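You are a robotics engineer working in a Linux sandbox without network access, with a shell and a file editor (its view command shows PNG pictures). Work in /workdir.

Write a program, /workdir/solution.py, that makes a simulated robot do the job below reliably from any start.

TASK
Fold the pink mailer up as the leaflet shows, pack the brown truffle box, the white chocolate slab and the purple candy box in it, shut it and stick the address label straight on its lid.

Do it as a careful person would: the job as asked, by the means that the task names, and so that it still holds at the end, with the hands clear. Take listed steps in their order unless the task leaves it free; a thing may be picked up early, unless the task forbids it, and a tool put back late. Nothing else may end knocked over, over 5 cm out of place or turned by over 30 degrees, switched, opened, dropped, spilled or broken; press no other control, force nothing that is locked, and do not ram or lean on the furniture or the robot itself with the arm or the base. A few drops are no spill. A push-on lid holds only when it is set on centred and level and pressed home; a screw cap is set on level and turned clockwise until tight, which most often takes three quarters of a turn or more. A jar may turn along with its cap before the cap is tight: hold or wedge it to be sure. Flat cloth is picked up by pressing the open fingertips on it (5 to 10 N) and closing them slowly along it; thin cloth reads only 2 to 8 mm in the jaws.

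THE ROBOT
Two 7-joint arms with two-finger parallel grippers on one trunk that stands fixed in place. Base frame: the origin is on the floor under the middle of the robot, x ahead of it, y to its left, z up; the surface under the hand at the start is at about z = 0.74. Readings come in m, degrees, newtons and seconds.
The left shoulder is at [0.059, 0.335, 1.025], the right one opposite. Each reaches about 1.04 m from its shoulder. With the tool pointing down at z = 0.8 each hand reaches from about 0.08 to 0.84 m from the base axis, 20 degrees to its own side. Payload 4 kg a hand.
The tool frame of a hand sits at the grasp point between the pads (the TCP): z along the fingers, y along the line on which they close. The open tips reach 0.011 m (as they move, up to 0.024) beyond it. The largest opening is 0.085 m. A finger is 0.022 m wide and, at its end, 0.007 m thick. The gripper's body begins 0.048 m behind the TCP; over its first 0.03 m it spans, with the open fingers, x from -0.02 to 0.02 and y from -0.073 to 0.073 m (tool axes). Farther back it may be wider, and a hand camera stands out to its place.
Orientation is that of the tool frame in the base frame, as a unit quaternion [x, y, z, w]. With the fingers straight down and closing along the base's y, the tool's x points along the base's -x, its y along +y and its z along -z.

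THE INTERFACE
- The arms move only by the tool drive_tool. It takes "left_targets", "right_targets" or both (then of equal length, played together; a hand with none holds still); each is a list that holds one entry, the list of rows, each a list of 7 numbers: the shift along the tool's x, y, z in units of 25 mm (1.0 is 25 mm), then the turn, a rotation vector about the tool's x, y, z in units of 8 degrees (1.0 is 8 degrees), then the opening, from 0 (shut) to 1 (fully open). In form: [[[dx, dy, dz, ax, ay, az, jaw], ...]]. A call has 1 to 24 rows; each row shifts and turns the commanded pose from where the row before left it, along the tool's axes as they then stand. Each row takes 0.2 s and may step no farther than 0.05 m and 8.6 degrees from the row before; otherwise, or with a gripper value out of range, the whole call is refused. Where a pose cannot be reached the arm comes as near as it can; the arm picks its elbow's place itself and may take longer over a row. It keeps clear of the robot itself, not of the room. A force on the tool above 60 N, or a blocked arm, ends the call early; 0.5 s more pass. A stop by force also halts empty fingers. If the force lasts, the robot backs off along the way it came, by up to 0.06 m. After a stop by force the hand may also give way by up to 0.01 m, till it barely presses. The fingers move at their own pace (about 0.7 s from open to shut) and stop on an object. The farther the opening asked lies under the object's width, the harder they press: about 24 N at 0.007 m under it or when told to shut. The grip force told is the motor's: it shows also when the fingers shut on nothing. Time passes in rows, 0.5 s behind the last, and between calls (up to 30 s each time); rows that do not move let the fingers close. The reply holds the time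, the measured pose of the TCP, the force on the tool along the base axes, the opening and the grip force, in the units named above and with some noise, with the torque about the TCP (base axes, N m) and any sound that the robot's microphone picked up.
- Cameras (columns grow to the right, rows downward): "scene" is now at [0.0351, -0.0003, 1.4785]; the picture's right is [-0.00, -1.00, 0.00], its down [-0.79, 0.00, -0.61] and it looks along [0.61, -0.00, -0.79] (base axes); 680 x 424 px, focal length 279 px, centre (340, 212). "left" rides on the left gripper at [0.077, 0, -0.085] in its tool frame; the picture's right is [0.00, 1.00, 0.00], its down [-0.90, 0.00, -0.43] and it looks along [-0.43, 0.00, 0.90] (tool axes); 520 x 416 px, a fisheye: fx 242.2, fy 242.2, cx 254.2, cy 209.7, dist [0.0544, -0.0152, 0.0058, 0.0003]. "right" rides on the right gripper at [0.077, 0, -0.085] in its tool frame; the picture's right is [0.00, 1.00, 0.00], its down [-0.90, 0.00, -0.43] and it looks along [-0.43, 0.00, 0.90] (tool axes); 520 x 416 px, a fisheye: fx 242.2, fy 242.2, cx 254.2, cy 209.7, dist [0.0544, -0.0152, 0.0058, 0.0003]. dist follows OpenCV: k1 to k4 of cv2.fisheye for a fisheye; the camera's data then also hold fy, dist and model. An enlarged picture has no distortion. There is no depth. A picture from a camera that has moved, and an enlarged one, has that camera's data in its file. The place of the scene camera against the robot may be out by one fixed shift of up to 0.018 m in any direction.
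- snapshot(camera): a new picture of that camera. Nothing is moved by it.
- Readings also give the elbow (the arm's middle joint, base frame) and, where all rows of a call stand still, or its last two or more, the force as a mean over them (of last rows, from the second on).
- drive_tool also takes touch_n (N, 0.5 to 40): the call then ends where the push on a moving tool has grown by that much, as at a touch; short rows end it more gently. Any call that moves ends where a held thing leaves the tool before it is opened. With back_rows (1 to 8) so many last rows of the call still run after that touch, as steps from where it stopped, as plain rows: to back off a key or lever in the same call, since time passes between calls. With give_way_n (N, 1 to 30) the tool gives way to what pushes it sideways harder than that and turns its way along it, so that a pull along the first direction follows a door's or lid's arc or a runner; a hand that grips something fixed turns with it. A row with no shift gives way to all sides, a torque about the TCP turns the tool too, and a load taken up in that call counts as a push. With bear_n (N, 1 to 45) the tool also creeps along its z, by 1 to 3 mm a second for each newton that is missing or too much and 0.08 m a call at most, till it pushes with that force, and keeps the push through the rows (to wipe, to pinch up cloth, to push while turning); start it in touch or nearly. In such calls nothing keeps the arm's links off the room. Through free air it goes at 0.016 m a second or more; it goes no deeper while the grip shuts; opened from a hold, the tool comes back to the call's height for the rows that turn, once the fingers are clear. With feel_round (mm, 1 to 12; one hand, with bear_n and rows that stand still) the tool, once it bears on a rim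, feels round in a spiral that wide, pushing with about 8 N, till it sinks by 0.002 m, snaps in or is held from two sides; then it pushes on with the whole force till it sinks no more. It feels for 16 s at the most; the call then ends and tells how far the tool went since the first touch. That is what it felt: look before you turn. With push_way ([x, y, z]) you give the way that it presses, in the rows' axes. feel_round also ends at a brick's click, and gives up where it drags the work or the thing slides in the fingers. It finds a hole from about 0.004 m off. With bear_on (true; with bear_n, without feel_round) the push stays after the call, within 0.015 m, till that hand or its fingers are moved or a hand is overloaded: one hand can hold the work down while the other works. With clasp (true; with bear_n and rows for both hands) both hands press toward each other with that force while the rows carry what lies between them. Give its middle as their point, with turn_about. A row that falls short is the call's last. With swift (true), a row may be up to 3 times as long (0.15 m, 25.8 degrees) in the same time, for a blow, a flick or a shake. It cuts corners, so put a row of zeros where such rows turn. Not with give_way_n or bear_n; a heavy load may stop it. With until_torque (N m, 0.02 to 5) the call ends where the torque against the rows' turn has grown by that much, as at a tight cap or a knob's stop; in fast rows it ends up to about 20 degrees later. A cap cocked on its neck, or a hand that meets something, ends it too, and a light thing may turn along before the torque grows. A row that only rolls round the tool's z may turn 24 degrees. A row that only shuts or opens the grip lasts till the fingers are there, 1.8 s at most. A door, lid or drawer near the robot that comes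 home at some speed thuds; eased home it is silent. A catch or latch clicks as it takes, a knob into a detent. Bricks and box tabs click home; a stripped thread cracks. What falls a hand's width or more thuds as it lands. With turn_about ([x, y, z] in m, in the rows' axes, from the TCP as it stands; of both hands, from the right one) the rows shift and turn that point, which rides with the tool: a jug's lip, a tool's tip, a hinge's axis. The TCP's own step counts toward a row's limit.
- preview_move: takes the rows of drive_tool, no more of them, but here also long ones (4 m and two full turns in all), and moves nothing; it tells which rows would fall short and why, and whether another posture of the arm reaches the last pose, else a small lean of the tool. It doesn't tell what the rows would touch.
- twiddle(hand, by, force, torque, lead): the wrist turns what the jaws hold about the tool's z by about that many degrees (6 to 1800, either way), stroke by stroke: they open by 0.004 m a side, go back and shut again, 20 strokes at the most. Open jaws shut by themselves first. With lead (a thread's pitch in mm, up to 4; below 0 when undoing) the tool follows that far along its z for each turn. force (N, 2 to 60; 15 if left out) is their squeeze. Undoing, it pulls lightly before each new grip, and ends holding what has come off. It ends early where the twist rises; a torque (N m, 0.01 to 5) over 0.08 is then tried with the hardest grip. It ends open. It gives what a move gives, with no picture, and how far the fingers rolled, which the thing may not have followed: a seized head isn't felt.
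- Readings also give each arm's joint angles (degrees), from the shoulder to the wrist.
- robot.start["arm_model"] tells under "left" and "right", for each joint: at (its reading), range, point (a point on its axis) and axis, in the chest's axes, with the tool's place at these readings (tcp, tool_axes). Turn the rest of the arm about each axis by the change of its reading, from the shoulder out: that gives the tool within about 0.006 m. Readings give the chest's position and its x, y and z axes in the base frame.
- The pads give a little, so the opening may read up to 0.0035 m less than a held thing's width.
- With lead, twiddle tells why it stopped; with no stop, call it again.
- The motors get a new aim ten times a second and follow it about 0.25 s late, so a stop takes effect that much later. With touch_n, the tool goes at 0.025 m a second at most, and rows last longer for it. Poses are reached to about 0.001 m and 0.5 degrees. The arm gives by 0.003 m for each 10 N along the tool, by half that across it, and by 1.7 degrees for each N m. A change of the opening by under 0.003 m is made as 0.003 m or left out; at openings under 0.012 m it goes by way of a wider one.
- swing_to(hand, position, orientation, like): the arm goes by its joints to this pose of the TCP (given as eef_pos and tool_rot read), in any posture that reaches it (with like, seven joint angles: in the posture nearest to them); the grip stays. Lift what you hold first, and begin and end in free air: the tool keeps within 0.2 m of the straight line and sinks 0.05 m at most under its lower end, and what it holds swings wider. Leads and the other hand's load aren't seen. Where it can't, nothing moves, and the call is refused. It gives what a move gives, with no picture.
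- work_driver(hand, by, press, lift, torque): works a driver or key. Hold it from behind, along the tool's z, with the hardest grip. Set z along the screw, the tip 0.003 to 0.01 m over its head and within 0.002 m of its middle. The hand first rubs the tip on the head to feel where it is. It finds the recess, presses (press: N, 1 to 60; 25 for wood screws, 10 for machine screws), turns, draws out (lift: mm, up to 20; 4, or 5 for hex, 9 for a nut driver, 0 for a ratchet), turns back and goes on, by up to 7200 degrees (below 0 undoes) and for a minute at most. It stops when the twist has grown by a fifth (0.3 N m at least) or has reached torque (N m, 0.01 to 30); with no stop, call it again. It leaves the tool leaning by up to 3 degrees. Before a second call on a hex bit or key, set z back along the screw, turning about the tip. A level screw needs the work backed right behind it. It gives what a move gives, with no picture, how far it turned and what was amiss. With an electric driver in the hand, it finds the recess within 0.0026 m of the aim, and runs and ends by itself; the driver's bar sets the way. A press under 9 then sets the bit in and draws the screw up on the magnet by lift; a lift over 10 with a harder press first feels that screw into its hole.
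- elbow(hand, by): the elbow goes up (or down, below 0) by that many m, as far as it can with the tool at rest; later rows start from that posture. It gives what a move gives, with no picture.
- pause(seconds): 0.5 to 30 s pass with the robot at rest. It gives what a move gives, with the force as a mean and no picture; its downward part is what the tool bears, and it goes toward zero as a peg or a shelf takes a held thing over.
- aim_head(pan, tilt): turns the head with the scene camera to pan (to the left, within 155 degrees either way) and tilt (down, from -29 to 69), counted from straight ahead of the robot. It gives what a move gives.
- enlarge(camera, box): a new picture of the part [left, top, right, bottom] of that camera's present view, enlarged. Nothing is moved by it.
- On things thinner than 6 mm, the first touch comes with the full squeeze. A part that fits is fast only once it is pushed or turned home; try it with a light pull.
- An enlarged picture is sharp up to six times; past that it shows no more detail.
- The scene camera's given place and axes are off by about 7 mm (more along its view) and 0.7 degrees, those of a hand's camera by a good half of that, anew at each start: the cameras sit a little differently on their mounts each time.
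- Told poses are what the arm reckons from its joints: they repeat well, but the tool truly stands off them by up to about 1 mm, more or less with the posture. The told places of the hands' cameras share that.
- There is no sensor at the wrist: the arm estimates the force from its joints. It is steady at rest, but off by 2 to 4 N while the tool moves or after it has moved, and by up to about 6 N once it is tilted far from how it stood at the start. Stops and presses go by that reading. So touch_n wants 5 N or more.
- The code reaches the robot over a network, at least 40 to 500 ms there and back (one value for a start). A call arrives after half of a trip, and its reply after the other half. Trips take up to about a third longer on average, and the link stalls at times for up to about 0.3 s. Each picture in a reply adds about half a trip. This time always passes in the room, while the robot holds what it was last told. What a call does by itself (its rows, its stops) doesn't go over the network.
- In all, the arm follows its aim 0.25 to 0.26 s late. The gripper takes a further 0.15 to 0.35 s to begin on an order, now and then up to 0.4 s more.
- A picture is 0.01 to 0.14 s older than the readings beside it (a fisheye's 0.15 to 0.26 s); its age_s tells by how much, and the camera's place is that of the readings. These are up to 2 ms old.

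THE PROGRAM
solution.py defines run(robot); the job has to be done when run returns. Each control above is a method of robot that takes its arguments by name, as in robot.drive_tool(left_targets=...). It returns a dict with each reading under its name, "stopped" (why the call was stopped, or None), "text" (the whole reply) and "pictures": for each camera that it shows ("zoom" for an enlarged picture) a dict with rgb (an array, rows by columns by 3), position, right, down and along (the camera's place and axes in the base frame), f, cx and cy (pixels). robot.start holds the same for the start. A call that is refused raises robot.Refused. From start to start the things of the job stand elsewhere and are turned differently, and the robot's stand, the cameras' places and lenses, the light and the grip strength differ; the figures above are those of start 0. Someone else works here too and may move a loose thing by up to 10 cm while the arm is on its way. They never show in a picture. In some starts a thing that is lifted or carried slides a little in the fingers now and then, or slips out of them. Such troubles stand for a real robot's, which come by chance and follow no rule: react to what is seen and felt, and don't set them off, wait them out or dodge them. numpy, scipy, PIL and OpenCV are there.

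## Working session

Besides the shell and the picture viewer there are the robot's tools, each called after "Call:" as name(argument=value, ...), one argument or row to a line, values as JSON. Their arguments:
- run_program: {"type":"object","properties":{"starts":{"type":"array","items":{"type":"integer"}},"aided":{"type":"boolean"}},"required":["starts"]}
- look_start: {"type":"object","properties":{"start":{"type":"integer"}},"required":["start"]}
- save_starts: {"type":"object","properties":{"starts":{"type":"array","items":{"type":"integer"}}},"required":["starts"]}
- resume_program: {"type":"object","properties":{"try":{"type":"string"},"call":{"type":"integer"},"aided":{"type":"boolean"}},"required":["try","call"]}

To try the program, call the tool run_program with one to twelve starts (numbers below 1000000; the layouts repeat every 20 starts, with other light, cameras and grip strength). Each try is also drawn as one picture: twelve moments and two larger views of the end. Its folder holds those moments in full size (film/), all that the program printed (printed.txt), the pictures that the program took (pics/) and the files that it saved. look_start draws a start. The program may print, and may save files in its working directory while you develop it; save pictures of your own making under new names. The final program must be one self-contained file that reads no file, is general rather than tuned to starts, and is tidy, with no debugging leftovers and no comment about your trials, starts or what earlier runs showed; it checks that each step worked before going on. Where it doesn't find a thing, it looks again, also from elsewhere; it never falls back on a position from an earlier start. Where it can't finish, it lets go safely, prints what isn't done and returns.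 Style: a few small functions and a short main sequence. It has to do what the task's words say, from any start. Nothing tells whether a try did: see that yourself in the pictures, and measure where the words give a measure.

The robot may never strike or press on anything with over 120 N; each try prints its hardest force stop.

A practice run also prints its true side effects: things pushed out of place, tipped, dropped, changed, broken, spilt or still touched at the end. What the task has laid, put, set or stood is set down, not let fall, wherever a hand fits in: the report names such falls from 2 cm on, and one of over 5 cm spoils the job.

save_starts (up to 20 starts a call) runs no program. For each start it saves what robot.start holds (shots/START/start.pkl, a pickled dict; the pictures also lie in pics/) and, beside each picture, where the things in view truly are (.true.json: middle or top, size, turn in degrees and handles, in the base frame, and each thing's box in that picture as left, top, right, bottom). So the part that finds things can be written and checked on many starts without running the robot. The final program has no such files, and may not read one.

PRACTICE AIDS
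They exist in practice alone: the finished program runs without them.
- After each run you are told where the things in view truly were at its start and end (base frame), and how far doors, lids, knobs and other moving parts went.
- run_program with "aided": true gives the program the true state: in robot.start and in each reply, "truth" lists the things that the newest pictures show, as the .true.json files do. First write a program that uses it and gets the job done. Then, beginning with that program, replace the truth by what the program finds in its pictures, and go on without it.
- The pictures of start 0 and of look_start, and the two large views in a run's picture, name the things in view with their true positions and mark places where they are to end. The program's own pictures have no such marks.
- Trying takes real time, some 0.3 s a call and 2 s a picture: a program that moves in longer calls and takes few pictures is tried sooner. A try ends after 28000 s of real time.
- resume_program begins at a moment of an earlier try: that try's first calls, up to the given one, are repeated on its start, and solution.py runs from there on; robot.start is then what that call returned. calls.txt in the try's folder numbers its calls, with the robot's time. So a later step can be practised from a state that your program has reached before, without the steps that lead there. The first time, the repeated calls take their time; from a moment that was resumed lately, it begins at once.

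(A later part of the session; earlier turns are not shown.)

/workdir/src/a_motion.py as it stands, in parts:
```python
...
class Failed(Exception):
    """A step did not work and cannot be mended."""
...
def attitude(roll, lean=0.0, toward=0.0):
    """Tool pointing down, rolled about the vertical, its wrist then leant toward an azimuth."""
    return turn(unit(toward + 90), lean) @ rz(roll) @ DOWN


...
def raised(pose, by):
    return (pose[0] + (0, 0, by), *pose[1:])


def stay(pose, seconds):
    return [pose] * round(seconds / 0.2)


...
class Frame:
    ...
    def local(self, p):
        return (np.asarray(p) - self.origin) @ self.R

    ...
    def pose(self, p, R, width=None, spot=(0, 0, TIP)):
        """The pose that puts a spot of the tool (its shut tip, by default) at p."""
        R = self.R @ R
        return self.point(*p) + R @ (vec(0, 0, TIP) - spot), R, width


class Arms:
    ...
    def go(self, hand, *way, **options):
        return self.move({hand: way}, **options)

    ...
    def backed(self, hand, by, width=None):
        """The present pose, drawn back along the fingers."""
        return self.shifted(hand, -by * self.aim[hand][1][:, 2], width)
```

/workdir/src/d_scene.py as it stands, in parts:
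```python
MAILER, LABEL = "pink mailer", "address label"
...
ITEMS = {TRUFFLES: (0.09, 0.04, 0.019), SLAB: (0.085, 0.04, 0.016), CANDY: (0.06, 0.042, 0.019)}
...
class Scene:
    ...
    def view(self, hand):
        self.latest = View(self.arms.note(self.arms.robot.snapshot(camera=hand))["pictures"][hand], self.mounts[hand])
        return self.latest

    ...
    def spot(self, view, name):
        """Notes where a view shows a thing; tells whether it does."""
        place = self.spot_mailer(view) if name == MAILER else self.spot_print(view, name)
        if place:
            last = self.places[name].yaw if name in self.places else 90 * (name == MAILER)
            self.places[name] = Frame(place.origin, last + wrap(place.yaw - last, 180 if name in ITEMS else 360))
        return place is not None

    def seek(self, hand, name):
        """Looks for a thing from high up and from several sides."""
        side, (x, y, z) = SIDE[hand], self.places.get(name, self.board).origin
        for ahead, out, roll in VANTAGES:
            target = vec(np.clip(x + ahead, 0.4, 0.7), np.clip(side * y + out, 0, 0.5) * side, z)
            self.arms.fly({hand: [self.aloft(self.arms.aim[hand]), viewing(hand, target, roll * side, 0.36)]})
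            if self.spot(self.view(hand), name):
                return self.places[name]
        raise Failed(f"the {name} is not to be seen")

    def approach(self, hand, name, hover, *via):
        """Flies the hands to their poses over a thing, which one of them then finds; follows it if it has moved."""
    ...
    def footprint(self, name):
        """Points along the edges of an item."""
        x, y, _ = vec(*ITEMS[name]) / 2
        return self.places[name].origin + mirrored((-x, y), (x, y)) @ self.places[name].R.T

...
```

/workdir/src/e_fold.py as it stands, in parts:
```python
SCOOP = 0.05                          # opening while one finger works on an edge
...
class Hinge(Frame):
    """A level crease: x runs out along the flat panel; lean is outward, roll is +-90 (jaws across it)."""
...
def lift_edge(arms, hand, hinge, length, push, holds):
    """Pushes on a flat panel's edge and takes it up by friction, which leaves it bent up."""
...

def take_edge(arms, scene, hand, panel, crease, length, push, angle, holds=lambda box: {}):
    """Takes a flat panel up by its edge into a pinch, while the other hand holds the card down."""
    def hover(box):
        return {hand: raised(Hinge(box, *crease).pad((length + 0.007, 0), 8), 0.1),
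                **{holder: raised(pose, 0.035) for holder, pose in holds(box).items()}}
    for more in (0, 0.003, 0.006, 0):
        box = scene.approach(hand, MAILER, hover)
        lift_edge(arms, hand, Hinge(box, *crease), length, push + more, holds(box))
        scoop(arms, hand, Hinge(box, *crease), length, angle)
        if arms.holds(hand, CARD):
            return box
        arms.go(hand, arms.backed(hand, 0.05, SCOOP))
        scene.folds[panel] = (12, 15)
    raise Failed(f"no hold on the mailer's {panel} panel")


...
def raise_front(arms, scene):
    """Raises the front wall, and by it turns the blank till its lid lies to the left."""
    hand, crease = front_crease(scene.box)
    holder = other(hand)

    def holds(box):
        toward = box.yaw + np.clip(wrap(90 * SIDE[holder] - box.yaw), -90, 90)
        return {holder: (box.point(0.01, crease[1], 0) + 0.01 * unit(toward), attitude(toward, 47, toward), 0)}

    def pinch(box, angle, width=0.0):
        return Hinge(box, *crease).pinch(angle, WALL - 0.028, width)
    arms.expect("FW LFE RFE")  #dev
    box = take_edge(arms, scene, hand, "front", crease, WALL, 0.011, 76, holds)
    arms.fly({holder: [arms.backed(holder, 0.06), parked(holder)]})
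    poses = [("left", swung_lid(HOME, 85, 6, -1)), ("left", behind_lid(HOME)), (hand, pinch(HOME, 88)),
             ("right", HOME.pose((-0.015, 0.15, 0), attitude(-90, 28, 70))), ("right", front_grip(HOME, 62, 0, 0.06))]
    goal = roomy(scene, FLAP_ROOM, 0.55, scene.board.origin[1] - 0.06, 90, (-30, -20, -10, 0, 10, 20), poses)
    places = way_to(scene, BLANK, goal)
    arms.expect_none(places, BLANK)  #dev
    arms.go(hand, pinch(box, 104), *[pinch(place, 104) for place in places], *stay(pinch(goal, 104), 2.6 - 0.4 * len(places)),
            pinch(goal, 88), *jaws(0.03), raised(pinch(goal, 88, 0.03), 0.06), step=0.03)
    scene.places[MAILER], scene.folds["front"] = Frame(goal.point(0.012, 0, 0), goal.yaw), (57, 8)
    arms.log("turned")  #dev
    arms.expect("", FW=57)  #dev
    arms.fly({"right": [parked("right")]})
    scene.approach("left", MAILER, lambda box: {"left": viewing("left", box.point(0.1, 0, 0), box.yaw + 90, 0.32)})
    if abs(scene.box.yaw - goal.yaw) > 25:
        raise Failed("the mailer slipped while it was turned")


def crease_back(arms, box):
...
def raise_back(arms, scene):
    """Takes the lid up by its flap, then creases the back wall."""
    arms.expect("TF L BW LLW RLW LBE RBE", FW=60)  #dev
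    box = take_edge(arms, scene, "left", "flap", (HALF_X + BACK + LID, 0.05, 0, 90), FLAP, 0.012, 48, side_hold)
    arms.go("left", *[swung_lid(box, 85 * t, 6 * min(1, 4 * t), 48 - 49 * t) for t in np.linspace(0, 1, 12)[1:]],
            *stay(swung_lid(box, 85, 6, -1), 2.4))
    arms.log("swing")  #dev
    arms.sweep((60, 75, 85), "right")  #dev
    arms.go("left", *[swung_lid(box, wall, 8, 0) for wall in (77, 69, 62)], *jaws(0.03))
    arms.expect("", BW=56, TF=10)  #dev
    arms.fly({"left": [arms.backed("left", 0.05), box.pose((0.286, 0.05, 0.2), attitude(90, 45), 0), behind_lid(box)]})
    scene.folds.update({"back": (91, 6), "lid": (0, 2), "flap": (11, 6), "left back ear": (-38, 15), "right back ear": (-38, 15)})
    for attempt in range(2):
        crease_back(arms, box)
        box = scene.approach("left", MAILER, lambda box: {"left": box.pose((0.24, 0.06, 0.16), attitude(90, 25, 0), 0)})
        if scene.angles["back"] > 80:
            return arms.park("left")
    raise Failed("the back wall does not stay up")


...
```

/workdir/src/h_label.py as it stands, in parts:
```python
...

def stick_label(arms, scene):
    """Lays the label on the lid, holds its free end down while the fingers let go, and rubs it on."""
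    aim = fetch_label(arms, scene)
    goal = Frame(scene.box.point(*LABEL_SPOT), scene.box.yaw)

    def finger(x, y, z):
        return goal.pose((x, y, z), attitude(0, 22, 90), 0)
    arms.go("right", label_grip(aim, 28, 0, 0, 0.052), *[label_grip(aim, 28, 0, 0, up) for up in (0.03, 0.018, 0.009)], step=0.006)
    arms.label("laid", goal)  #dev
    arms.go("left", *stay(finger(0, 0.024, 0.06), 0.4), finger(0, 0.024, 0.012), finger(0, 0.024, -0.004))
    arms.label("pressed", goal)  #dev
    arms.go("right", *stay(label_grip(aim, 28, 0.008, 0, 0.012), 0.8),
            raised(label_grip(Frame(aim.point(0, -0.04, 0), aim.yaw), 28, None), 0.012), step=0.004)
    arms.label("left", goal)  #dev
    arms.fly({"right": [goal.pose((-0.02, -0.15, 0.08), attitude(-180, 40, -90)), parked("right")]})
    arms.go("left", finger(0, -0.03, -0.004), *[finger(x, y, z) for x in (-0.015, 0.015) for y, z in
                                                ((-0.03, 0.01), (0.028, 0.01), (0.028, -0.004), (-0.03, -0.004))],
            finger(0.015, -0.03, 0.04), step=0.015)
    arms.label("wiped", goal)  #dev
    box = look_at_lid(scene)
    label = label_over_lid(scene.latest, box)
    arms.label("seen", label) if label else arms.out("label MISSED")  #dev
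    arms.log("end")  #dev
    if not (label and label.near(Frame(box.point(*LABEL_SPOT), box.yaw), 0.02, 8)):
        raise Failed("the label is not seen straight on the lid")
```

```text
truly, at the end (base frame, m): pink mailer inside top [0.51, -0.033, 0.751], turned -88.0 degrees; address label middle [0.511, -0.053, 0.812], turned -87.0 degrees; label feeder middle [0.522, -0.34, 0.785], turned -90.0 degrees; red checked napkin middle [0.693, 0.513, 0.76], its own corners [[0.588, 0.537, 0.741], [0.643, 0.462, 0.741], [0.654, 0.434, 0.741], [0.804, 0.583, 0.741]], 26% lying open; pink t-shirt middle [0.666, -0.579, 0.772], its own corners (two of the hem, then the upper outer ends) [[0.671, -0.658, 0.741], [0.662, -0.586, 0.741], [0.764, -0.529, 0.741], [0.589, -0.633, 0.741]], the middle of its top edge [0.688, -0.495, 0.745], 20% lying open; pink mailer right wall top middle [0.509, -0.123, 0.812], turned to 90.6 degrees (shut 90.0, open 0.0); pink mailer right outer wall middle [0.509, -0.126, 0.781], turned to 89.6 degrees (shut 90.0, open 0.0); pink mailer right lid wing middle [0.51, -0.114, 0.787], turned to 90.8 degrees (shut 90.0, open 0.0); pink mailer right inner wall middle [0.509, -0.119, 0.781], turned to 88.8 degrees (shut 90.0, open 0.0); pink mailer left wall top middle [0.503, 0.057, 0.812], turned to 92.2 degrees (shut 90.0, open 0.0); pink mailer left outer wall middle [0.503, 0.061, 0.781], turned to 89.6 degrees (shut 90.0, open 0.0); pink mailer left inner wall middle [0.503, 0.054, 0.781], turned to 87.1 degrees (shut 90.0, open 0.0); pink mailer lid middle [0.507, -0.033, 0.81], turned to 91.5 degrees (shut 90.0, open 0.0); pink mailer left lid wing middle [0.505, 0.046, 0.787], turned to 97.6 degrees (shut 90.0, open 0.0); pink mailer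 back wall middle [0.562, -0.031, 0.781], turned to 90.9 degrees (shut 90.0, open 0.0); pink mailer front wall middle [0.449, -0.034, 0.781], turned to 89.3 degrees (shut 90.0, open 0.0)
truly, parts that move: pink mailer right front ear turns from 90 (shut) to 0 (open) degrees: -0 at the start, -0 to 158.2 on the way, 89.5 at the end; pink mailer right outer wall turns from 90 (shut) to 0 (open) degrees: 0 at the start, 0 to 90.4 on the way, 89.6 at the end; pink mailer front wall turns from 90 (shut) to 0 (open) degrees: 0 at the start, 0 to 90.1 on the way, 89.3 at the end; pink mailer right wall top turns from 90 (shut) to 0 (open) degrees: -0 at the start, -0 to 98.6 on the way, 90.6 at the end; pink mailer right inner wall turns from 90 (shut) to 0 (open) degrees: -0 at the start, -0 to 109.4 on the way, 88.8 at the end; pink mailer right back ear turns from 90 (shut) to 0 (open) degrees: 0 at the start, -38.7 to 170.4 on the way, 89.5 at the end; pink mailer back wall turns from 90 (shut) to 0 (open) degrees: -0 at the start, -0.1 to 162.4 on the way, 90.9 at the end; pink mailer left lid wing turns from 90 (shut) to 0 (open) degrees: 0 at the start, -0.2 to 154.9 on the way, 97.6 at the end

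start 1006: the program ran to its end; ended at 597 s after 214 calls; force stops 0; side effects: none; picture: runs/061_start1006/film.png
truly, at the start (base frame, m): pink mailer middle [0.415, -0.02, 0.749], turned -90.0 degrees; brown truffle box middle [0.648, 0.333, 0.757], turned 59.0 degrees; pink mailer inside top [0.419, -0.02, 0.751], turned -90.0 degrees; white chocolate slab middle [0.507, 0.316, 0.756], turned 74.0 degrees; purple candy box middle [0.401, 0.367, 0.757], turned -123.0 degrees; address label middle [0.463, -0.34, 0.824], turned -90.0 degrees; pink mailer right back ear middle [0.502, -0.135, 0.749], turned to 0.0 degrees (shut 90.0, open 0.0); pink mailer right lid wing middle [0.59, -0.125, 0.749], turned to 0.0 degrees (shut 90.0, open 0.0); pink mailer back wall middle [0.503, -0.02, 0.749], turned to -0.0 degrees (shut 90.0, open 0.0); pink mailer lid middle [0.589, -0.02, 0.749], turned to 0.0 degrees (shut 90.0, open 0.0); parcel board middle [0.51, -0.02, 0.744], turned -90.0 degrees; pink mailer right outer wall middle [0.415, -0.145, 0.749], turned to 0.0 degrees (shut 90.0, open 0.0); pink mailer tuck flap middle [0.672, -0.02, 0.749], turned to 0.0 degrees (shut 90.0, open 0.0); pink mailer right wall top middle [0.415, -0.18, 0.749], turned to -0.0 degrees (shut 90.0, open 0.0); pink mailer left lid wing middle [0.59, 0.085, 0.749], turned to 0.0 degrees (shut 90.0, open 0.0); pink mailer right inner wall middle [0.415, -0.214, 0.749], turned to -0.0 degrees (shut 90.0, open 0.0)
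truly, at the end (base frame, m): pink mailer inside top [0.512, -0.024, 0.751], turned -88.0 degrees; address label middle [0.515, -0.043, 0.812], turned -85.0 degrees; label feeder middle [0.522, -0.34, 0.785], turned -90.0 degrees; red checked napkin middle [0.693, 0.513, 0.76], its own corners [[0.588, 0.536, 0.741], [0.643, 0.462, 0.741], [0.654, 0.433, 0.741], [0.805, 0.583, 0.741]], 26% lying open; pink t-shirt middle [0.666, -0.579, 0.772], its own corners (two of the hem, then the upper outer ends) [[0.67, -0.658, 0.741], [0.662, -0.586, 0.741], [0.764, -0.53, 0.741], [0.589, -0.634, 0.741]], the middle of its top edge [0.688, -0.495, 0.745], 20% lying open; pink mailer right wall top middle [0.511, -0.114, 0.812], turned to 91.6 degrees (shut 90.0, open 0.0); pink mailer right outer wall middle [0.511, -0.118, 0.781], turned to 89.6 degrees (shut 90.0, open 0.0); pink mailer right inner wall middle [0.511, -0.111, 0.781], turned to 87.8 degrees (shut 90.0, open 0.0); pink mailer right lid wing middle [0.512, -0.106, 0.787], turned to 91.8 degrees (shut 90.0, open 0.0); pink mailer left wall top middle [0.505, 0.066, 0.812], turned to 91.9 degrees (shut 90.0, open 0.0); pink mailer left outer wall middle [0.505, 0.069, 0.781], turned to 89.6 degrees (shut 90.0, open 0.0); pink mailer left inner wall middle [0.505, 0.062, 0.781], turned to 87.4 degrees (shut 90.0, open 0.0); pink mailer lid middle [0.508, -0.024, 0.81], turned to 91.5 degrees (shut 90.0, open 0.0)
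truly, parts that move: pink mailer right back ear turns from 90 (shut) to 0 (open) degrees: 0 at the start, -40.6 to 172 on the way, 89.5 at the end; pink mailer right lid wing turns from 90 (shut) to 0 (open) degrees: 0 at the start, 0 to 172 on the way, 91.8 at the end; pink mailer back wall turns from 90 (shut) to 0 (open) degrees: -0 at the start, -0 to 162.6 on the way, 91 at the end; pink mailer lid turns from 90 (shut) to 0 (open) degrees: 0 at the start, -1.2 to 91.5 on the way, 91.5 at the end; pink mailer right outer wall turns from 90 (shut) to 0 (open) degrees: 0 at the start, -0.1 to 90.2 on the way, 89.6 at the end; pink mailer tuck flap turns from 90 (shut) to 0 (open) degrees: 0 at the start, 0 to 114.1 on the way, 88.1 at the end; pink mailer right wall top turns from 90 (shut) to 0 (open) degrees: -0 at the start, -0 to 98.6 on the way, 91.6 at the end; pink mailer left lid wing turns from 90 (shut) to 0 (open) degrees: 0 at the start, -0.1 to 149.2 on the way, 95.2 at the end

start 1007: the program ran to its end; ended at 524 s after 213 calls; force stops 0; side effects: none; picture: runs/061_start1007/film.png
truly, at the start (base frame, m): pink mailer middle [0.415, -0.02, 0.749], turned -90.0 degrees; brown truffle box middle [0.345, 0.344, 0.757], turned -25.0 degrees; pink mailer inside top [0.419, -0.02, 0.751], turned -90.0 degrees; white chocolate slab middle [0.477, 0.354, 0.756], turned 89.0 degrees; purple candy box middle [0.488, 0.261, 0.757], turned -34.0 degrees; address label middle [0.463, -0.34, 0.824], turned -90.0 degrees; pink mailer front wall middle [0.327, -0.02, 0.749], turned to 0.0 degrees (shut 90.0, open 0.0); pink mailer right front ear middle [0.328, -0.135, 0.749], turned to -0.0 degrees (shut 90.0, open 0.0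); pink mailer right outer wall middle [0.415, -0.145, 0.749], turned to 0.0 degrees (shut 90.0, open 0.0); pink mailer back wall middle [0.503, -0.02, 0.749], turned to -0.0 degrees (shut 90.0, open 0.0); pink mailer right wall top middle [0.415, -0.18, 0.749], turned to -0.0 degrees (shut 90.0, open 0.0); pink mailer left front ear middle [0.328, 0.095, 0.749], turned to -0.0 degrees (shut 90.0, open 0.0); parcel board middle [0.51, -0.02, 0.744], turned -90.0 degrees; pink mailer left outer wall middle [0.415, 0.105, 0.749], turned to 0.0 degrees (shut 90.0, open 0.0); pink mailer right back ear middle [0.502, -0.135, 0.749], turned to 0.0 degrees (shut 90.0, open 0.0); pink mailer right inner wall middle [0.415, -0.214, 0.749], turned to -0.0 degrees (shut 90.0, open 0.0)
truly, at the end (base frame, m): pink mailer inside top [0.508, -0.037, 0.751], turned -88.0 degrees; address label middle [0.511, -0.057, 0.812], turned -87.0 degrees; label feeder middle [0.522, -0.34, 0.785], turned -90.0 degrees; red checked napkin middle [0.693, 0.513, 0.76], its own corners [[0.588, 0.537, 0.741], [0.643, 0.462, 0.741], [0.654, 0.434, 0.741], [0.804, 0.583, 0.741]], 26% lying open; pink t-shirt middle [0.666, -0.579, 0.772], its own corners (two of the hem, then the upper outer ends) [[0.671, -0.658, 0.741], [0.662, -0.586, 0.741], [0.764, -0.529, 0.741], [0.589, -0.633, 0.741]], the middle of its top edge [0.688, -0.495, 0.745], 20% lying open; pink mailer right wall top middle [0.507, -0.127, 0.812], turned to 91.6 degrees (shut 90.0, open 0.0); pink mailer right outer wall middle [0.507, -0.13, 0.781], turned to 89.6 degrees (shut 90.0, open 0.0); pink mailer right lid wing middle [0.508, -0.119, 0.787], turned to 90.5 degrees (shut 90.0, open 0.0); pink mailer right inner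 wall middle [0.507, -0.123, 0.781], turned to 87.7 degrees (shut 90.0, open 0.0); pink mailer left wall top middle [0.502, 0.053, 0.812], turned to 91.5 degrees (shut 90.0, open 0.0); pink mailer left outer wall middle [0.502, 0.057, 0.781], turned to 89.6 degrees (shut 90.0, open 0.0); pink mailer lid middle [0.505, -0.037, 0.81], turned to 91.5 degrees (shut 90.0, open 0.0); pink mailer left inner wall middle [0.502, 0.049, 0.781], turned to 87.9 degrees (shut 90.0, open 0.0); pink mailer left lid wing middle [0.503, 0.042, 0.787], turned to 96.9 degrees (shut 90.0, open 0.0); pink mailer back wall middle [0.56, -0.035, 0.781], turned to 90.9 degrees (shut 90.0, open 0.0); pink mailer front wall middle [0.447, -0.038, 0.781], turned to 89.4 degrees (shut 90.0, open 0.0)
truly, parts that move: pink mailer front wall turns from 90 (shut) to 0 (open) degrees: 0 at the start, 0 to 89.5 on the way, 89.4 at the end; pink mailer right front ear turns from 90 (shut) to 0 (open) degrees: -0 at the start, -0 to 157.5 on the way, 89.5 at the end; pink mailer right outer wall turns from 90 (shut) to 0 (open) degrees: 0 at the start, -0.1 to 90.4 on the way, 89.6 at the end; pink mailer back wall turns from 90 (shut) to 0 (open) degrees: -0 at the start, -0.1 to 162.5 on the way, 90.9 at the end; pink mailer right wall top turns from 90 (shut) to 0 (open) degrees: -0 at the start, -0 to 99 on the way, 91.6 at the end; pink mailer left front ear turns from 90 (shut) to 0 (open) degrees: -0 at the start, -0 to 155.6 on the way, 89.5 at the end; pink mailer left outer wall turns from 90 (shut) to 0 (open) degrees: 0 at the start, -5.2 to 90.4 on the way, 89.6 at the end; pink mailer right back ear turns from 90 (shut) to 0 (open) degrees: 0 at the start, -39.5 to 170.9 on the way, 89.5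 at the end

start 1008: the program ran to its end; ended at 532 s after 225 calls; force stops 0; side effects: none; picture: runs/061_start1008/film.png
truly, at the start (base frame, m): pink mailer middle [0.481, 0.013, 0.749], turned -71.0 degrees; brown truffle box middle [0.469, 0.418, 0.757], turned -83.0 degrees; pink mailer inside top [0.485, 0.014, 0.751], turned -71.0 degrees; white chocolate slab middle [0.54, 0.345, 0.756], turned -94.0 degrees; purple candy box middle [0.646, 0.378, 0.757], turned -51.0 degrees; address label middle [0.513, -0.29, 0.824], turned -90.0 degrees; pink mailer right outer wall middle [0.521, -0.106, 0.749], turned to 0.0 degrees (shut 90.0, open 0.0); pink mailer right wall top middle [0.532, -0.139, 0.749], turned to -0.0 degrees (shut 90.0, open 0.0); pink mailer right back ear middle [0.6, -0.069, 0.749], turned to 0.0 degrees (shut 90.0, open 0.0); pink mailer right inner wall middle [0.543, -0.171, 0.749], turned to -0.0 degrees (shut 90.0, open 0.0); pink mailer right front ear middle [0.435, -0.124, 0.749], turned to -0.0 degrees (shut 90.0, open 0.0); parcel board middle [0.56, 0.03, 0.744], turned -90.0 degrees; pink mailer back wall middle [0.565, 0.041, 0.749], turned to -0.0 degrees (shut 90.0, open 0.0); label feeder middle [0.571, -0.29, 0.785], turned -90.0 degrees; pink mailer right lid wing middle [0.68, -0.031, 0.749], turned to 0.0 degrees (shut 90.0, open 0.0); pink mailer front wall middle [0.398, -0.015, 0.749], turned to 0.0 degrees (shut 90.0, open 0.0)
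truly, at the end (base frame, m): pink mailer inside top [0.507, 0.028, 0.751], turned -90.0 degrees; address label middle [0.506, 0.009, 0.812], turned -88.0 degrees; label feeder middle [0.571, -0.29, 0.785], turned -90.0 degrees; pink t-shirt middle [0.716, -0.529, 0.772], its own corners (two of the hem, then the upper outer ends) [[0.72, -0.608, 0.741], [0.712, -0.536, 0.741], [0.814, -0.48, 0.741], [0.639, -0.584, 0.741]], the middle of its top edge [0.738, -0.445, 0.745], 20% lying open; pink mailer left wall top middle [0.503, 0.118, 0.812], turned to 91.3 degrees (shut 90.0, open 0.0); pink mailer left outer wall middle [0.503, 0.121, 0.781], turned to 89.6 degrees (shut 90.0, open 0.0); pink mailer left inner wall middle [0.503, 0.114, 0.781], turned to 88.0 degrees (shut 90.0, open 0.0); red checked napkin middle [0.743, 0.563, 0.76], its own corners [[0.638, 0.586, 0.741], [0.693, 0.512, 0.741], [0.704, 0.483, 0.741], [0.855, 0.633, 0.741]], 26% lying open; pink mailer right wall top middle [0.504, -0.062, 0.812], turned to 90.4 degrees (shut 90.0, open 0.0); pink mailer right outer wall middle [0.504, -0.066, 0.781], turned to 89.6 degrees (shut 90.0, open 0.0); pink mailer right inner wall middle [0.504, -0.059, 0.781], turned to 88.9 degrees (shut 90.0, open 0.0); pink mailer right lid wing middle [0.505, -0.054, 0.787], turned to 90.9 degrees (shut 90.0, open 0.0); pink mailer lid middle [0.504, 0.028, 0.81], turned to 91.5 degrees (shut 90.0, open 0.0)
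truly, parts that move: pink mailer right outer wall turns from 90 (shut) to 0 (open) degrees: 0 at the start, -0.1 to 90.4 on the way, 89.6 at the end; pink mailer right wall top turns from 90 (shut) to 0 (open) degrees: -0 at the start, -0 to 98.2 on the way, 90.4 at the end; pink mailer right back ear turns from 90 (shut) to 0 (open) degrees: 0 at the start, -39.6 to 172 on the way, 89.5 at the end; pink mailer right inner wall turns from 90 (shut) to 0 (open) degrees: -0 at the start, -0 to 109.5 on the way, 88.9 at the end; pink mailer right front ear turns from 90 (shut) to 0 (open) degrees: -0 at the start, -0 to 157.7 on the way, 89.5 at the end; pink mailer back wall turns from 90 (shut) to 0 (open) degrees: -0 at the start, -0.1 to 162.6 on the way, 90.9 at the end; pink mailer right lid wing turns from 90 (shut) to 0 (open) degrees: 0 at the start, 0 to 172 on the way, 90.9 at the end; pink mailer front wall turns from 90 (shut) to 0 (open) degrees: 0 at the start, 0 to 89.9 on the way, 89.4 at the end

start 1009: the program ran to its end; ended at 542 s after 213 calls; force stops 0; side effects: none; picture: runs/061_start1009/film.png
truly, at the start (base frame, m): pink mailer middle [0.549, -0.051, 0.749], turned 0.0 degrees; brown truffle box middle [0.639, 0.343, 0.757], turned 98.0 degrees; pink mailer inside top [0.549, -0.047, 0.751], turned 0.0 degrees; white chocolate slab middle [0.476, 0.308, 0.756], turned -105.0 degrees; purple candy box middle [0.374, 0.26, 0.757], turned 17.0 degrees; address label middle [0.513, -0.34, 0.824], turned -90.0 degrees; pink mailer front wall middle [0.55, -0.139, 0.749], turned to 0.0 degrees (shut 90.0, open 0.0); pink mailer left front ear middle [0.435, -0.138, 0.749], turned to -0.0 degrees (shut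 90.0, open 0.0); parcel board middle [0.56, -0.02, 0.744], turned -90.0 degrees; pink mailer tuck flap middle [0.547, 0.206, 0.749], turned to 0.0 degrees (shut 90.0, open 0.0); pink mailer left outer wall middle [0.424, -0.052, 0.749], turned to -0.0 degrees (shut 90.0, open 0.0); pink mailer right front ear middle [0.665, -0.137, 0.749], turned to -0.0 degrees (shut 90.0, open 0.0); pink mailer back wall middle [0.548, 0.037, 0.749], turned to -0.0 degrees (shut 90.0, open 0.0); pink mailer right outer wall middle [0.674, -0.05, 0.749], turned to 0.0 degrees (shut 90.0, open 0.0); pink mailer left wall top middle [0.389, -0.052, 0.749], turned to -0.0 degrees (shut 90.0, open 0.0); pink mailer left lid wing middle [0.443, 0.123, 0.749], turned to 0.0 degrees (shut 90.0, open 0.0)
truly, at the end (base frame, m): pink mailer inside top [0.51, -0.032, 0.751], turned -89.0 degrees; address label middle [0.512, -0.052, 0.812], turned -86.0 degrees; label feeder middle [0.572, -0.34, 0.785], turned -90.0 degrees; pink mailer right wall top middle [0.508, -0.122, 0.812], turned to 92.5 degrees (shut 90.0, open 0.0); red checked napkin middle [0.743, 0.513, 0.76], its own corners [[0.638, 0.536, 0.741], [0.693, 0.462, 0.741], [0.704, 0.433, 0.741], [0.855, 0.583, 0.741]], 26% lying open; pink mailer right outer wall middle [0.508, -0.125, 0.781], turned to 89.6 degrees (shut 90.0, open 0.0); pink t-shirt middle [0.716, -0.579, 0.772], its own corners (two of the hem, then the upper outer ends) [[0.72, -0.658, 0.741], [0.712, -0.586, 0.741], [0.814, -0.53, 0.741], [0.639, -0.634, 0.741]], the middle of its top edge [0.738, -0.495, 0.745], 20% lying open; pink mailer right lid wing middle [0.509, -0.113, 0.787], turned to 91.4 degrees (shut 90.0, open 0.0); pink mailer right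 inner wall middle [0.508, -0.118, 0.781], turned to 86.9 degrees (shut 90.0, open 0.0); pink mailer left wall top middle [0.504, 0.058, 0.812], turned to 92.5 degrees (shut 90.0, open 0.0); pink mailer left outer wall middle [0.504, 0.062, 0.781], turned to 89.6 degrees (shut 90.0, open 0.0); pink mailer left inner wall middle [0.504, 0.055, 0.781], turned to 86.9 degrees (shut 90.0, open 0.0); pink mailer left lid wing middle [0.505, 0.047, 0.787], turned to 96.6 degrees (shut 90.0, open 0.0); pink mailer lid middle [0.506, -0.032, 0.81], turned to 91.5 degrees (shut 90.0, open 0.0); pink mailer back wall middle [0.562, -0.031, 0.781], turned to 90.9 degrees (shut 90.0, open 0.0); pink mailer front wall middle [0.449, -0.033, 0.781], turned to 89.4 degrees (shut 90.0, open 0.0)
truly, parts that move: pink mailer front wall turns from 90 (shut) to 0 (open) degrees: 0 at the start, 0 to 89.9 on the way, 89.4 at the end; pink mailer left front ear turns from 90 (shut) to 0 (open) degrees: -0 at the start, -0 to 156.4 on the way, 89.5 at the end; pink mailer tuck flap turns from 90 (shut) to 0 (open) degrees: 0 at the start, -0.5 to 114.9 on the way, 88.1 at the end; pink mailer left outer wall turns from 90 (shut) to 0 (open) degrees: -0 at the start, -5.2 to 90.3 on the way, 89.6 at the end; pink mailer right front ear turns from 90 (shut) to 0 (open) degrees: -0 at the start, -0 to 157.2 on the way, 89.5 at the end; pink mailer back wall turns from 90 (shut) to 0 (open) degrees: -0 at the start, -0.1 to 162.5 on the way, 90.9 at the end; pink mailer right outer wall turns from 90 (shut) to 0 (open) degrees: 0 at the start, 0 to 90.2 on the way, 89.6 at the end; pink mailer left wall top turns from 90 (shut) to 0 (open) degrees: -0 at the start, -0.1 to 99 on the way, 92.5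 at the end
```

View /workdir/runs/061_start1001/film.png

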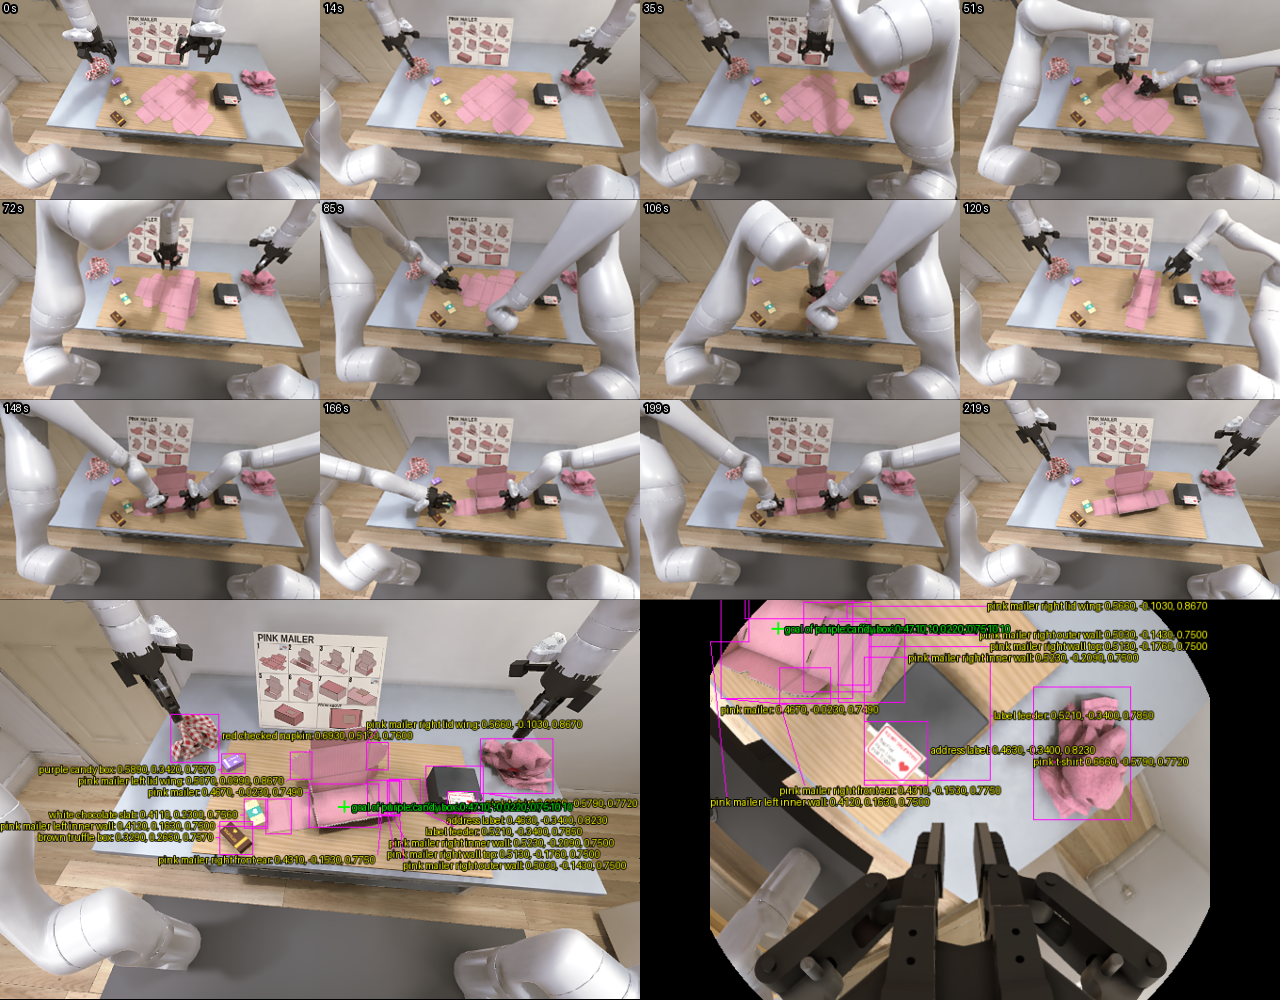

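```bash
cd /workdir; cp -r src old/src_1650; cp solution.py old/final_061.py; cat runs/061_start1001/printed.txt; cut -c1-150 runs/061_start1001/calls.txt | tail -60; ls runs/061_start1001/pics
```

```text
Stopped: no hold on the mailer's left inner panel. Not done: fold the mailer, pack it, shut it, stick the label on.
23 57.4 s drive_tool
24 63.7 s drive_tool
25 67.2 s drive_tool
26 68.5 s drive_tool
27 71.9 s drive_tool
28 72.2 s snapshot
29 75.3 s drive_tool
30 75.6 s snapshot
31 77.8 s drive_tool
32 80.8 s drive_tool
33 84.7 s drive_tool
34 90.1 s drive_tool
35 93.1 s drive_tool
36 95.6 s drive_tool
37 100.6 s drive_tool
38 106.2 s drive_tool
39 110.6 s drive_tool
40 112.1 s drive_tool
41 112.4 s snapshot
42 116.2 s swing_to
43 119.8 s drive_tool
44 120.2 s snapshot
45 124.1 s drive_tool
46 128.4 s drive_tool
47 131.7 s drive_tool
48 132.0 s snapshot
49 134.8 s drive_tool
50 138.2 s drive_tool
51 143.9 s drive_tool
52 144.9 s drive_tool
53 148.0 s drive_tool
54 152.0 s drive_tool
55 153.4 s drive_tool
56 153.8 s snapshot
57 157.0 s drive_tool
58 160.0 s drive_tool
59 163.9 s drive_tool
60 165.7 s drive_tool
61 167.4 s drive_tool
62 167.7 s snapshot
63 170.7 s drive_tool
64 173.8 s drive_tool
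65 177.8 s drive_tool
66 179.8 s drive_tool
67 182.3 s drive_tool
68 182.6 s snapshot
69 185.4 s drive_tool
70 188.6 s drive_tool
71 192.6 s drive_tool
72 193.9 s drive_tool
73 195.7 s drive_tool
74 196.0 s snapshot
75 198.7 s drive_tool
76 201.7 s drive_tool
77 205.5 s drive_tool
78 207.5 s drive_tool
79 209.8 s drive_tool
80 213.8 s drive_tool
81 216.8 s drive_tool
82 219.3 s drive_tool
000_left.json
000_left.png
000_right.json
000_right.png
000_scene.json
000_scene.png
004_left.json
004_left.png
007_right.json
007_right.png
009_left.json
009_left.png
012_left.json
012_left.png
019_right.json
019_right.png
021_right.json
021_right.png
025_left.json
025_left.png
038_left.json
038_left.png
040_left.json
040_left.png
057_left.json
057_left.png
061_right.json
061_right.png
066_left.json
066_left.png
076_left.json
076_left.png
084_left.json
084_left.png
091_left.json
091_left.png
098_left.json
098_left.png
```

```bash
cd /workdir; python3 - <<'E'
from PIL import Image
n=['025_left','038_left','040_left','057_left','061_right','066_left','076_left','084_left']
W=Image.new('RGB',(4*390,2*312))
for i,k in enumerate(n):
    W.paste(Image.open(f'runs/061_start1001/pics/{k}.png').resize((390,312)),((i%4)*390,(i//4)*312))
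W.save('pics/s1001.png')
E
```

```text
(no output)
```

View /workdir/pics/s1001.png

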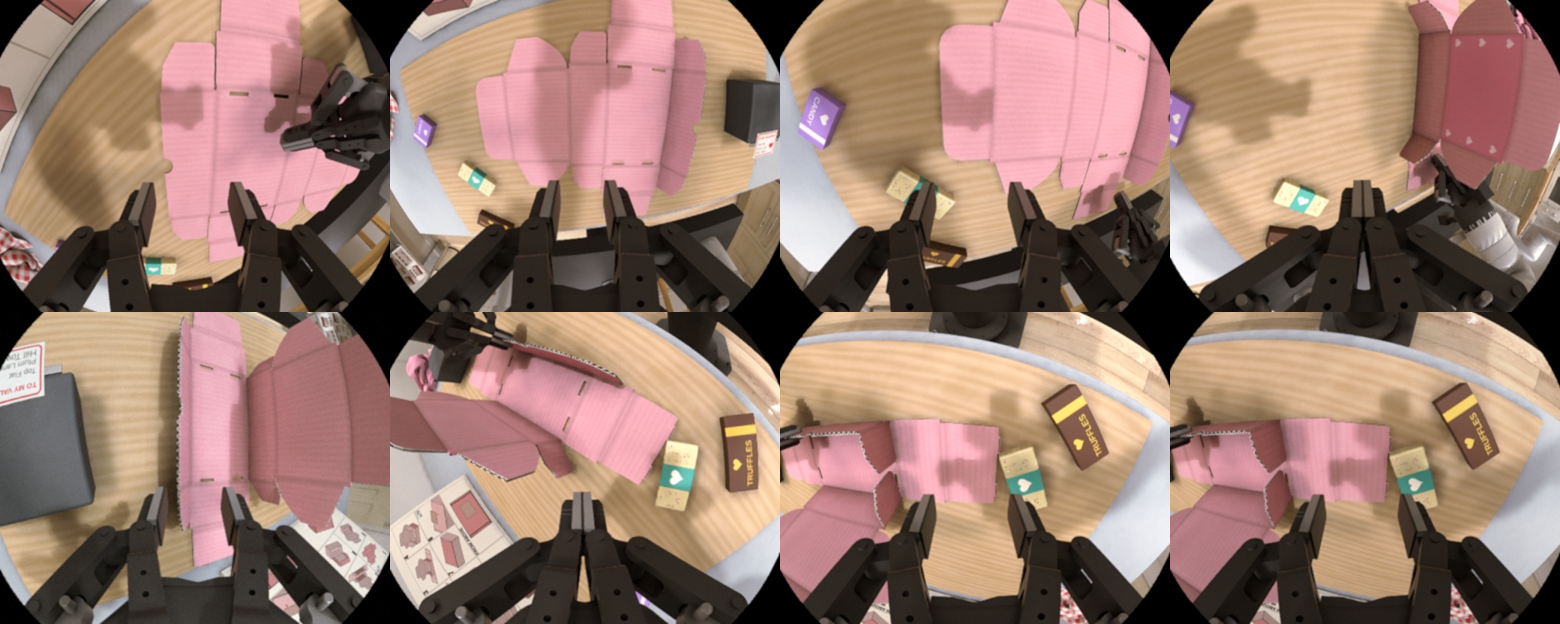

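```bash
cd /workdir; for r in runs/060_start8[2367] runs/060_start9[145]; do echo $r; grep -E '^  label' $r/log.txt | awk '{printf "%s:", $2; for(i=1;i<=NF;i++) if($i=="yaw") printf "%s ", $(i+1)}'; echo; tail -1 $r/log.txt | cut -c1-80; done; sed -n 1,60p dev/bench.py
```

```text
runs/060_start82
pinched:1.0 off:1.0 over:1.08 seen:2.08 laid:3.08 pressed:3.08 left:2.08 wiped:2.08 seen:1.1 
end      t469 l 28,5,181 F1,-1,-2 w0.0 | d-1,0,1 y0 BW=91 FW=89 LBE=90 LIW=89 LL
runs/060_start83
pinched:0.0 off:0.0 over:-0.17 seen:2.83 laid:0.83 pressed:0.83 left:0.83 wiped:0.83 seen:1.01 
end      t503 l 21,11,182 F-1,0,-1 w0.0 | d-4,1,1 y0 BW=91 FW=89 LBE=90 LIW=89 L
runs/060_start86
pinched:0.0 off:0.0 over:0.12 seen:1.12 laid:1.12 pressed:1.12 left:1.12 wiped:1.12 seen:0.01 
end      t504 l 23,4,180 F0,1,-1 w0.0 | d-1,-1,2 y0 BW=91 FW=89 LBE=90 LIW=87 LL
runs/060_start87
pinched:0.0 off:0.0 over:0.13 seen:1.13 laid:1.13 pressed:1.13 left:1.13 wiped:1.13 seen:1.03 
end      t520 l 24,5,183 F0,0,-2 w0.0 | d1,1,1 y0 BW=91 FW=89 LBE=90 LIW=87 LLW=
runs/060_start91
pinched:0.0 off:0.0 over:0.21 seen:2.21 laid:1.21 pressed:1.21 left:1.21 wiped:1.21 seen:1.24 
end      t503 l 19,9,182 F0,1,-1 w0.0 | d-2,-1,1 y0 BW=91 FW=89 LBE=90 LIW=90 LL
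runs/060_start94
pinched:1.0 off:1.0 over:0.95 seen:0.95 laid:1.95 pressed:2.95 left:1.95 wiped:1.95 seen:0.94 
end      t500 l 27,4,181 F0,-0,2 w0.0 | d-2,-1,1 y-0 BW=91 FW=89 LBE=90 LIW=88 L
runs/060_start95
pinched:0.0 off:1.0 over:-0.02 seen:0.98 laid:0.98 pressed:0.98 left:-0.02 wiped:-0.02 seen:-0.05 
end      t570 l 24,3,182 F1,0,1 w0.0 | d-1,0,1 y-0 BW=91 FW=89 LBE=90 LIW=87 LLW
"""re-runs the scene's perception on saved views: python3 dev/bench.py <run glob> [mailer] [items] [label] [-v]"""
import pickle,sys,time,glob
from multiprocessing import Pool
import os
for f in sorted(glob.glob(os.environ.get('SRC','/workdir/src')+'/[a-i]_*.py')): exec(open(f).read())
cv2.setNumThreads(1)
def one(f):
    d=pickle.load(open(f,'rb')); v=View(d['pic'],d['mount']); out=[]; W=d['where']; tag=f.split('runs/')[1].replace('_start','_').replace('/view_',':')[:-4]
    sc=Scene(None); sc.board=Frame(d['board'],0); sc.places={n:Frame(*p) for n,p in d['places'].items()}; sc.folds=d['folds']
    w=[x for x in W if x not in('approach','view','run','<module>','fold_box','fold_side','pack','pack_item','shift_item','shut','survey') or x=='survey' and 'two_views' not in W][-1]
    names=[]
    if 'mailer' in sys.argv and w not in('survey','take_item','take_label','seek') and not(w=='fetch_label' and d['read']['right_eef_pos'][1]>sc.box.origin[1]-.15): names+=[MAILER]
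    if 'items' in sys.argv and d['hand']=='left' and w in('take_item','look_in','seek','survey','two_views'): names+=list(ITEMS)
    if 'label' in sys.argv and d['hand']=='right' and w in('take_label','survey','two_views'): names+=[LABEL]
    for n in names:
        ok=sc.spot(v,n); t=d['T'].get(n); e=None
        if ok and t: F=Frame(t['centre'],t['yaw']+90*(n not in ITEMS)); p=sc.places[n]; e=(*F.local(p.origin)[:2]*1000,wrap(p.yaw-F.yaw,180))
        out.append((tag,w,n.split()[1],n in d['now'],sc.share,e,ok))
    if 'label' in sys.argv and LABEL in d['now'] and d['hand']=='left' and w in('fetch_label','look_at_lid'):
        t=d['now'][LABEL]
        if abs(sc.box.local(t['centre'])[1])<.1:
            p=label_over_lid(v,sc.box,*((HOVER-DROOP,SAG) if w=='fetch_label' else ())); F=Frame(t['centre'],t['yaw']+90)
            out.append((tag,w,'label',True,v.score,p and (*F.local(p.origin)[:2]*1000,wrap(p.yaw-F.yaw)),bool(p)))
    return out
R=sum(Pool(2).map(one,sorted(f for g in sys.argv[1].split(',') for f in glob.glob(f'/workdir/runs/{g}*/view_*.pkl'))),[])
for n,w in sorted({(r[2],r[1]) for r in R}):
    G=[r for r in R if (r[2],r[1])==(n,w)]; g=[r for r in G if r[5] and np.hypot(*r[5][:2])<22]; bad=[r for r in G if r[5] and r not in g]; miss=[r for r in G if not r[6]]
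    o=f'{n:9} {w:12} {len(g)}/{len(G)}'
    if g: E=np.array([r[5] for r in g]); o+=f' score {np.percentile([r[4] for r in g],[0,50]).round(2)} mean {E.mean(0).round(1)} sd {E.std(0).round(1)} max {abs(E).max(0).round(1)}'
    if miss: o+=' missed<=%.2f'%max(r[4] for r in miss)+(str([r[0] for r in miss]) if n in('mailer','label') and w not in('survey','two_views') else '')
    if bad: o+=' WRONG '+str([(r[0],round(r[4],2),r[3]) for r in bad])
    print(o)
    if '-v' in sys.argv: print('    ',[(r[0],round(r[4],2),np.round(r[5],1).tolist()) for r in sorted(g,key=lambda r:r[4])[:3]])
```

```bash
cd /workdir; python3 - <<'E'
p='dev/bench.py'; s=open(p).read()
s=s.replace("    if 'label' in sys.argv and d['hand']=='right'","    if 'fold' in sys.argv and d['hand']=='left' and w in('take_edge','raise_front','raise_back','fold_ears'): names+=list(ITEMS); w=w+':'+W[-4][:10] if w=='take_edge' else w\n    if 'label' in sys.argv and d['hand']=='right'")
open(p,'w').write(s)
E
time python3 dev/bench.py 060,058 fold | cut -c1-420
```

```text
candy     fold_ears    7/20 score [0.93 0.95] mean [-0.2 -1.2  0.1] sd [1.  0.6 0.3] max [1.8 1.9 1. ] missed<=0.39
candy     raise_back   13/21 score [0.74 0.94] mean [ 0.1 -0.   0.8] sd [1.7 2.7 2.7] max [ 4.4  4.7 10. ] missed<=0.44
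candy     raise_front  20/20 score [0.72 0.9 ] mean [-0.6 -0.6 -1.7] sd [1.5 2.3 3.6] max [ 3.2  4.5 11. ]
candy     take_edge:fold_box 9/28 score [0.92 0.95] mean [0.  0.9 0. ] sd [1.5 2.2 0.5] max [4. 4. 1.] missed<=0.44
candy     take_edge:fold_side 6/20 score [0.89 0.9 ] mean [-0.5 -1.2  0.2] sd [0.8 0.4 0.4] max [2.  1.6 1. ] missed<=0.41
chocolate fold_ears    11/20 score [0.92 0.96] mean [-0.7  0.3 -0.1] sd [1.4 1.4 0.5] max [3.  3.4 1. ] missed<=0.48
chocolate raise_back   12/21 score [0.91 0.95] mean [ 0.3 -0.5 -0.2] sd [1.1 1.8 0.6] max [2.2 3.6 1. ] missed<=0.49
chocolate raise_front  17/20 score [0.83 0.93] mean [ 0.2 -0.3  0. ] sd [1.2 2.  1.8] max [2.6 3.6 7. ] missed<=0.47
chocolate take_edge:fold_box 15/28 score [0.81 0.94] mean [-0.5 -0.3  0. ] sd [1.6 1.5 3.2] max [ 3.7  3.  11. ] missed<=0.39
chocolate take_edge:fold_side 11/20 score [0.81 0.94] mean [-0.1  1.7  0.9] sd [1.2 3.  2.4] max [2.4 7.9 6. ] missed<=0.41
truffle   fold_ears    11/20 score [0.61 0.92] mean [-1.8 -0.6 -0.2] sd [1.6 1.9 2. ] max [4.5 3.4 6. ] missed<=0.49 WRONG [('058_88:12l', 0.51, True), ('060_88:12l', 0.5, True), ('060_89:12l', 0.56, True)]
truffle   raise_back   11/21 score [0.77 0.93] mean [-1.3 -1.2 -1. ] sd [1.7 1.7 2.2] max [4.  3.9 5. ] missed<=0.43
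truffle   raise_front  14/20 score [0.67 0.83] mean [-1.4 -0.7 -2.2] sd [1.7 1.9 4.6] max [ 3.7  4.8 13. ] missed<=0.48
truffle   take_edge:fold_box 15/28 score [0.5  0.92] mean [-1.5 -0.5 -0.3] sd [1.8 2.  1.8] max [3.4 3.1 5. ] missed<=0.46
truffle   take_edge:fold_side 13/20 score [0.52 0.92] mean [-1.4 -0.5 -0.6] sd [1.2 2.1 2.5] max [3.7 5.5 7. ] missed<=0.46
real	2m35.391s
user	4m21.635s
sys	0m21.669s
```

```bash
cd /workdir; python3 - <<'E'
p='src/d_scene.py'; s=open(p).read()
s=s.replace('''    def seek(self, hand, name):''','''    def follow_items(self, view):
        """Notes where a view shows the items that someone may have shifted a little."""
        for name in ITEMS:
            last = self.places[name]
            if self.spot(view, name) and np.linalg.norm(self.places[name].origin - last.origin) > 0.13:
                self.places[name] = last

    def seek(self, hand, name):''')
open(p,'w').write(s)
p='src/e_fold.py'; s=open(p).read()
s=s.replace('''def take_edge(arms''','''def clear_edge(arms, scene, hand, hinge, length):
    """Pushes away the items that lie where a finger has to go down beyond a panel's edge; tells whether there were any."""
    scene.follow_items(scene.latest)
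    near = [name for name in ITEMS if (abs(hinge.local(scene.footprint(name)) - (length + 0.02, 0, 0)) < (0.025, 0.018, 1)).all(1).any()]
    for name in near:
        y = np.clip(hinge.local(scene.places[name].origin)[1], -0.025, 0.025)
        arms.out("clear edge", name, y)  #dev
        start, *way = [hinge.pose((length + x, y, z), attitude(hinge.roll), 0) for x, z in ((-0.02, 0.06), (-0.02, 0.005), (0.055, 0.005), (0.045, 0.06))]
        arms.go(hand, *stay(start, 0.8), *way, step=0.02)
    return bool(near)


def take_edge(arms''')
s=s.replace('''        box = scene.approach(hand, MAILER, hover)
        lift_edge(''','''        box = scene.approach(hand, MAILER, hover)
        for attempt in range(2):
            if clear_edge(arms, scene, hand, Hinge(box, *crease), length):
                box = scene.approach(hand, MAILER, hover)
            else:
                break
        lift_edge(''')
s=s.replace('''        arms.go(hand, arms.backed(hand, 0.05, SCOOP))
        scene.folds[panel] = (12, 15)
''','''        arms.go(hand, arms.backed(hand, 0.05, SCOOP), raised(hover(box)[hand], 0.1))
        scene.follow_items(scene.view(hand))
        scene.folds[panel] = (12, 15)
''')
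s=s.replace('''        raise Failed("the mailer slipped while it was turned")
''','''        raise Failed("the mailer slipped while it was turned")
    scene.follow_items(scene.latest)
''')
s=s.replace('''        if scene.angles["back"] > 80:
''','''        if scene.angles["back"] > 80:
            scene.follow_items(scene.latest)
''')
open(p,'w').write(s)
p='src/h_label.py'; s=open(p).read()
print(s[s.index('def stick_label'):][:600])
E
```

```text
def stick_label(arms, scene):
    """Lays the label on the lid, holds its free end down while the fingers let go, and rubs it on."""
    aim = fetch_label(arms, scene)
    goal = Frame(scene.box.point(*LABEL_SPOT), scene.box.yaw)

    def finger(x, y, z):
        return goal.pose((x, y, z), attitude(0, 22, 90), 0)
    arms.go("right", label_grip(aim, 28, 0, 0, 0.052), *[label_grip(aim, 28, 0, 0, up) for up in (0.03, 0.018, 0.009)], step=0.006)
    arms.label("laid", goal)  #dev
    arms.go("left", *stay(finger(0, 0.024, 0.06), 0.4), finger(0, 0.024, 0.012), finger(0, 0.024, -0.004))
    arms.l
```

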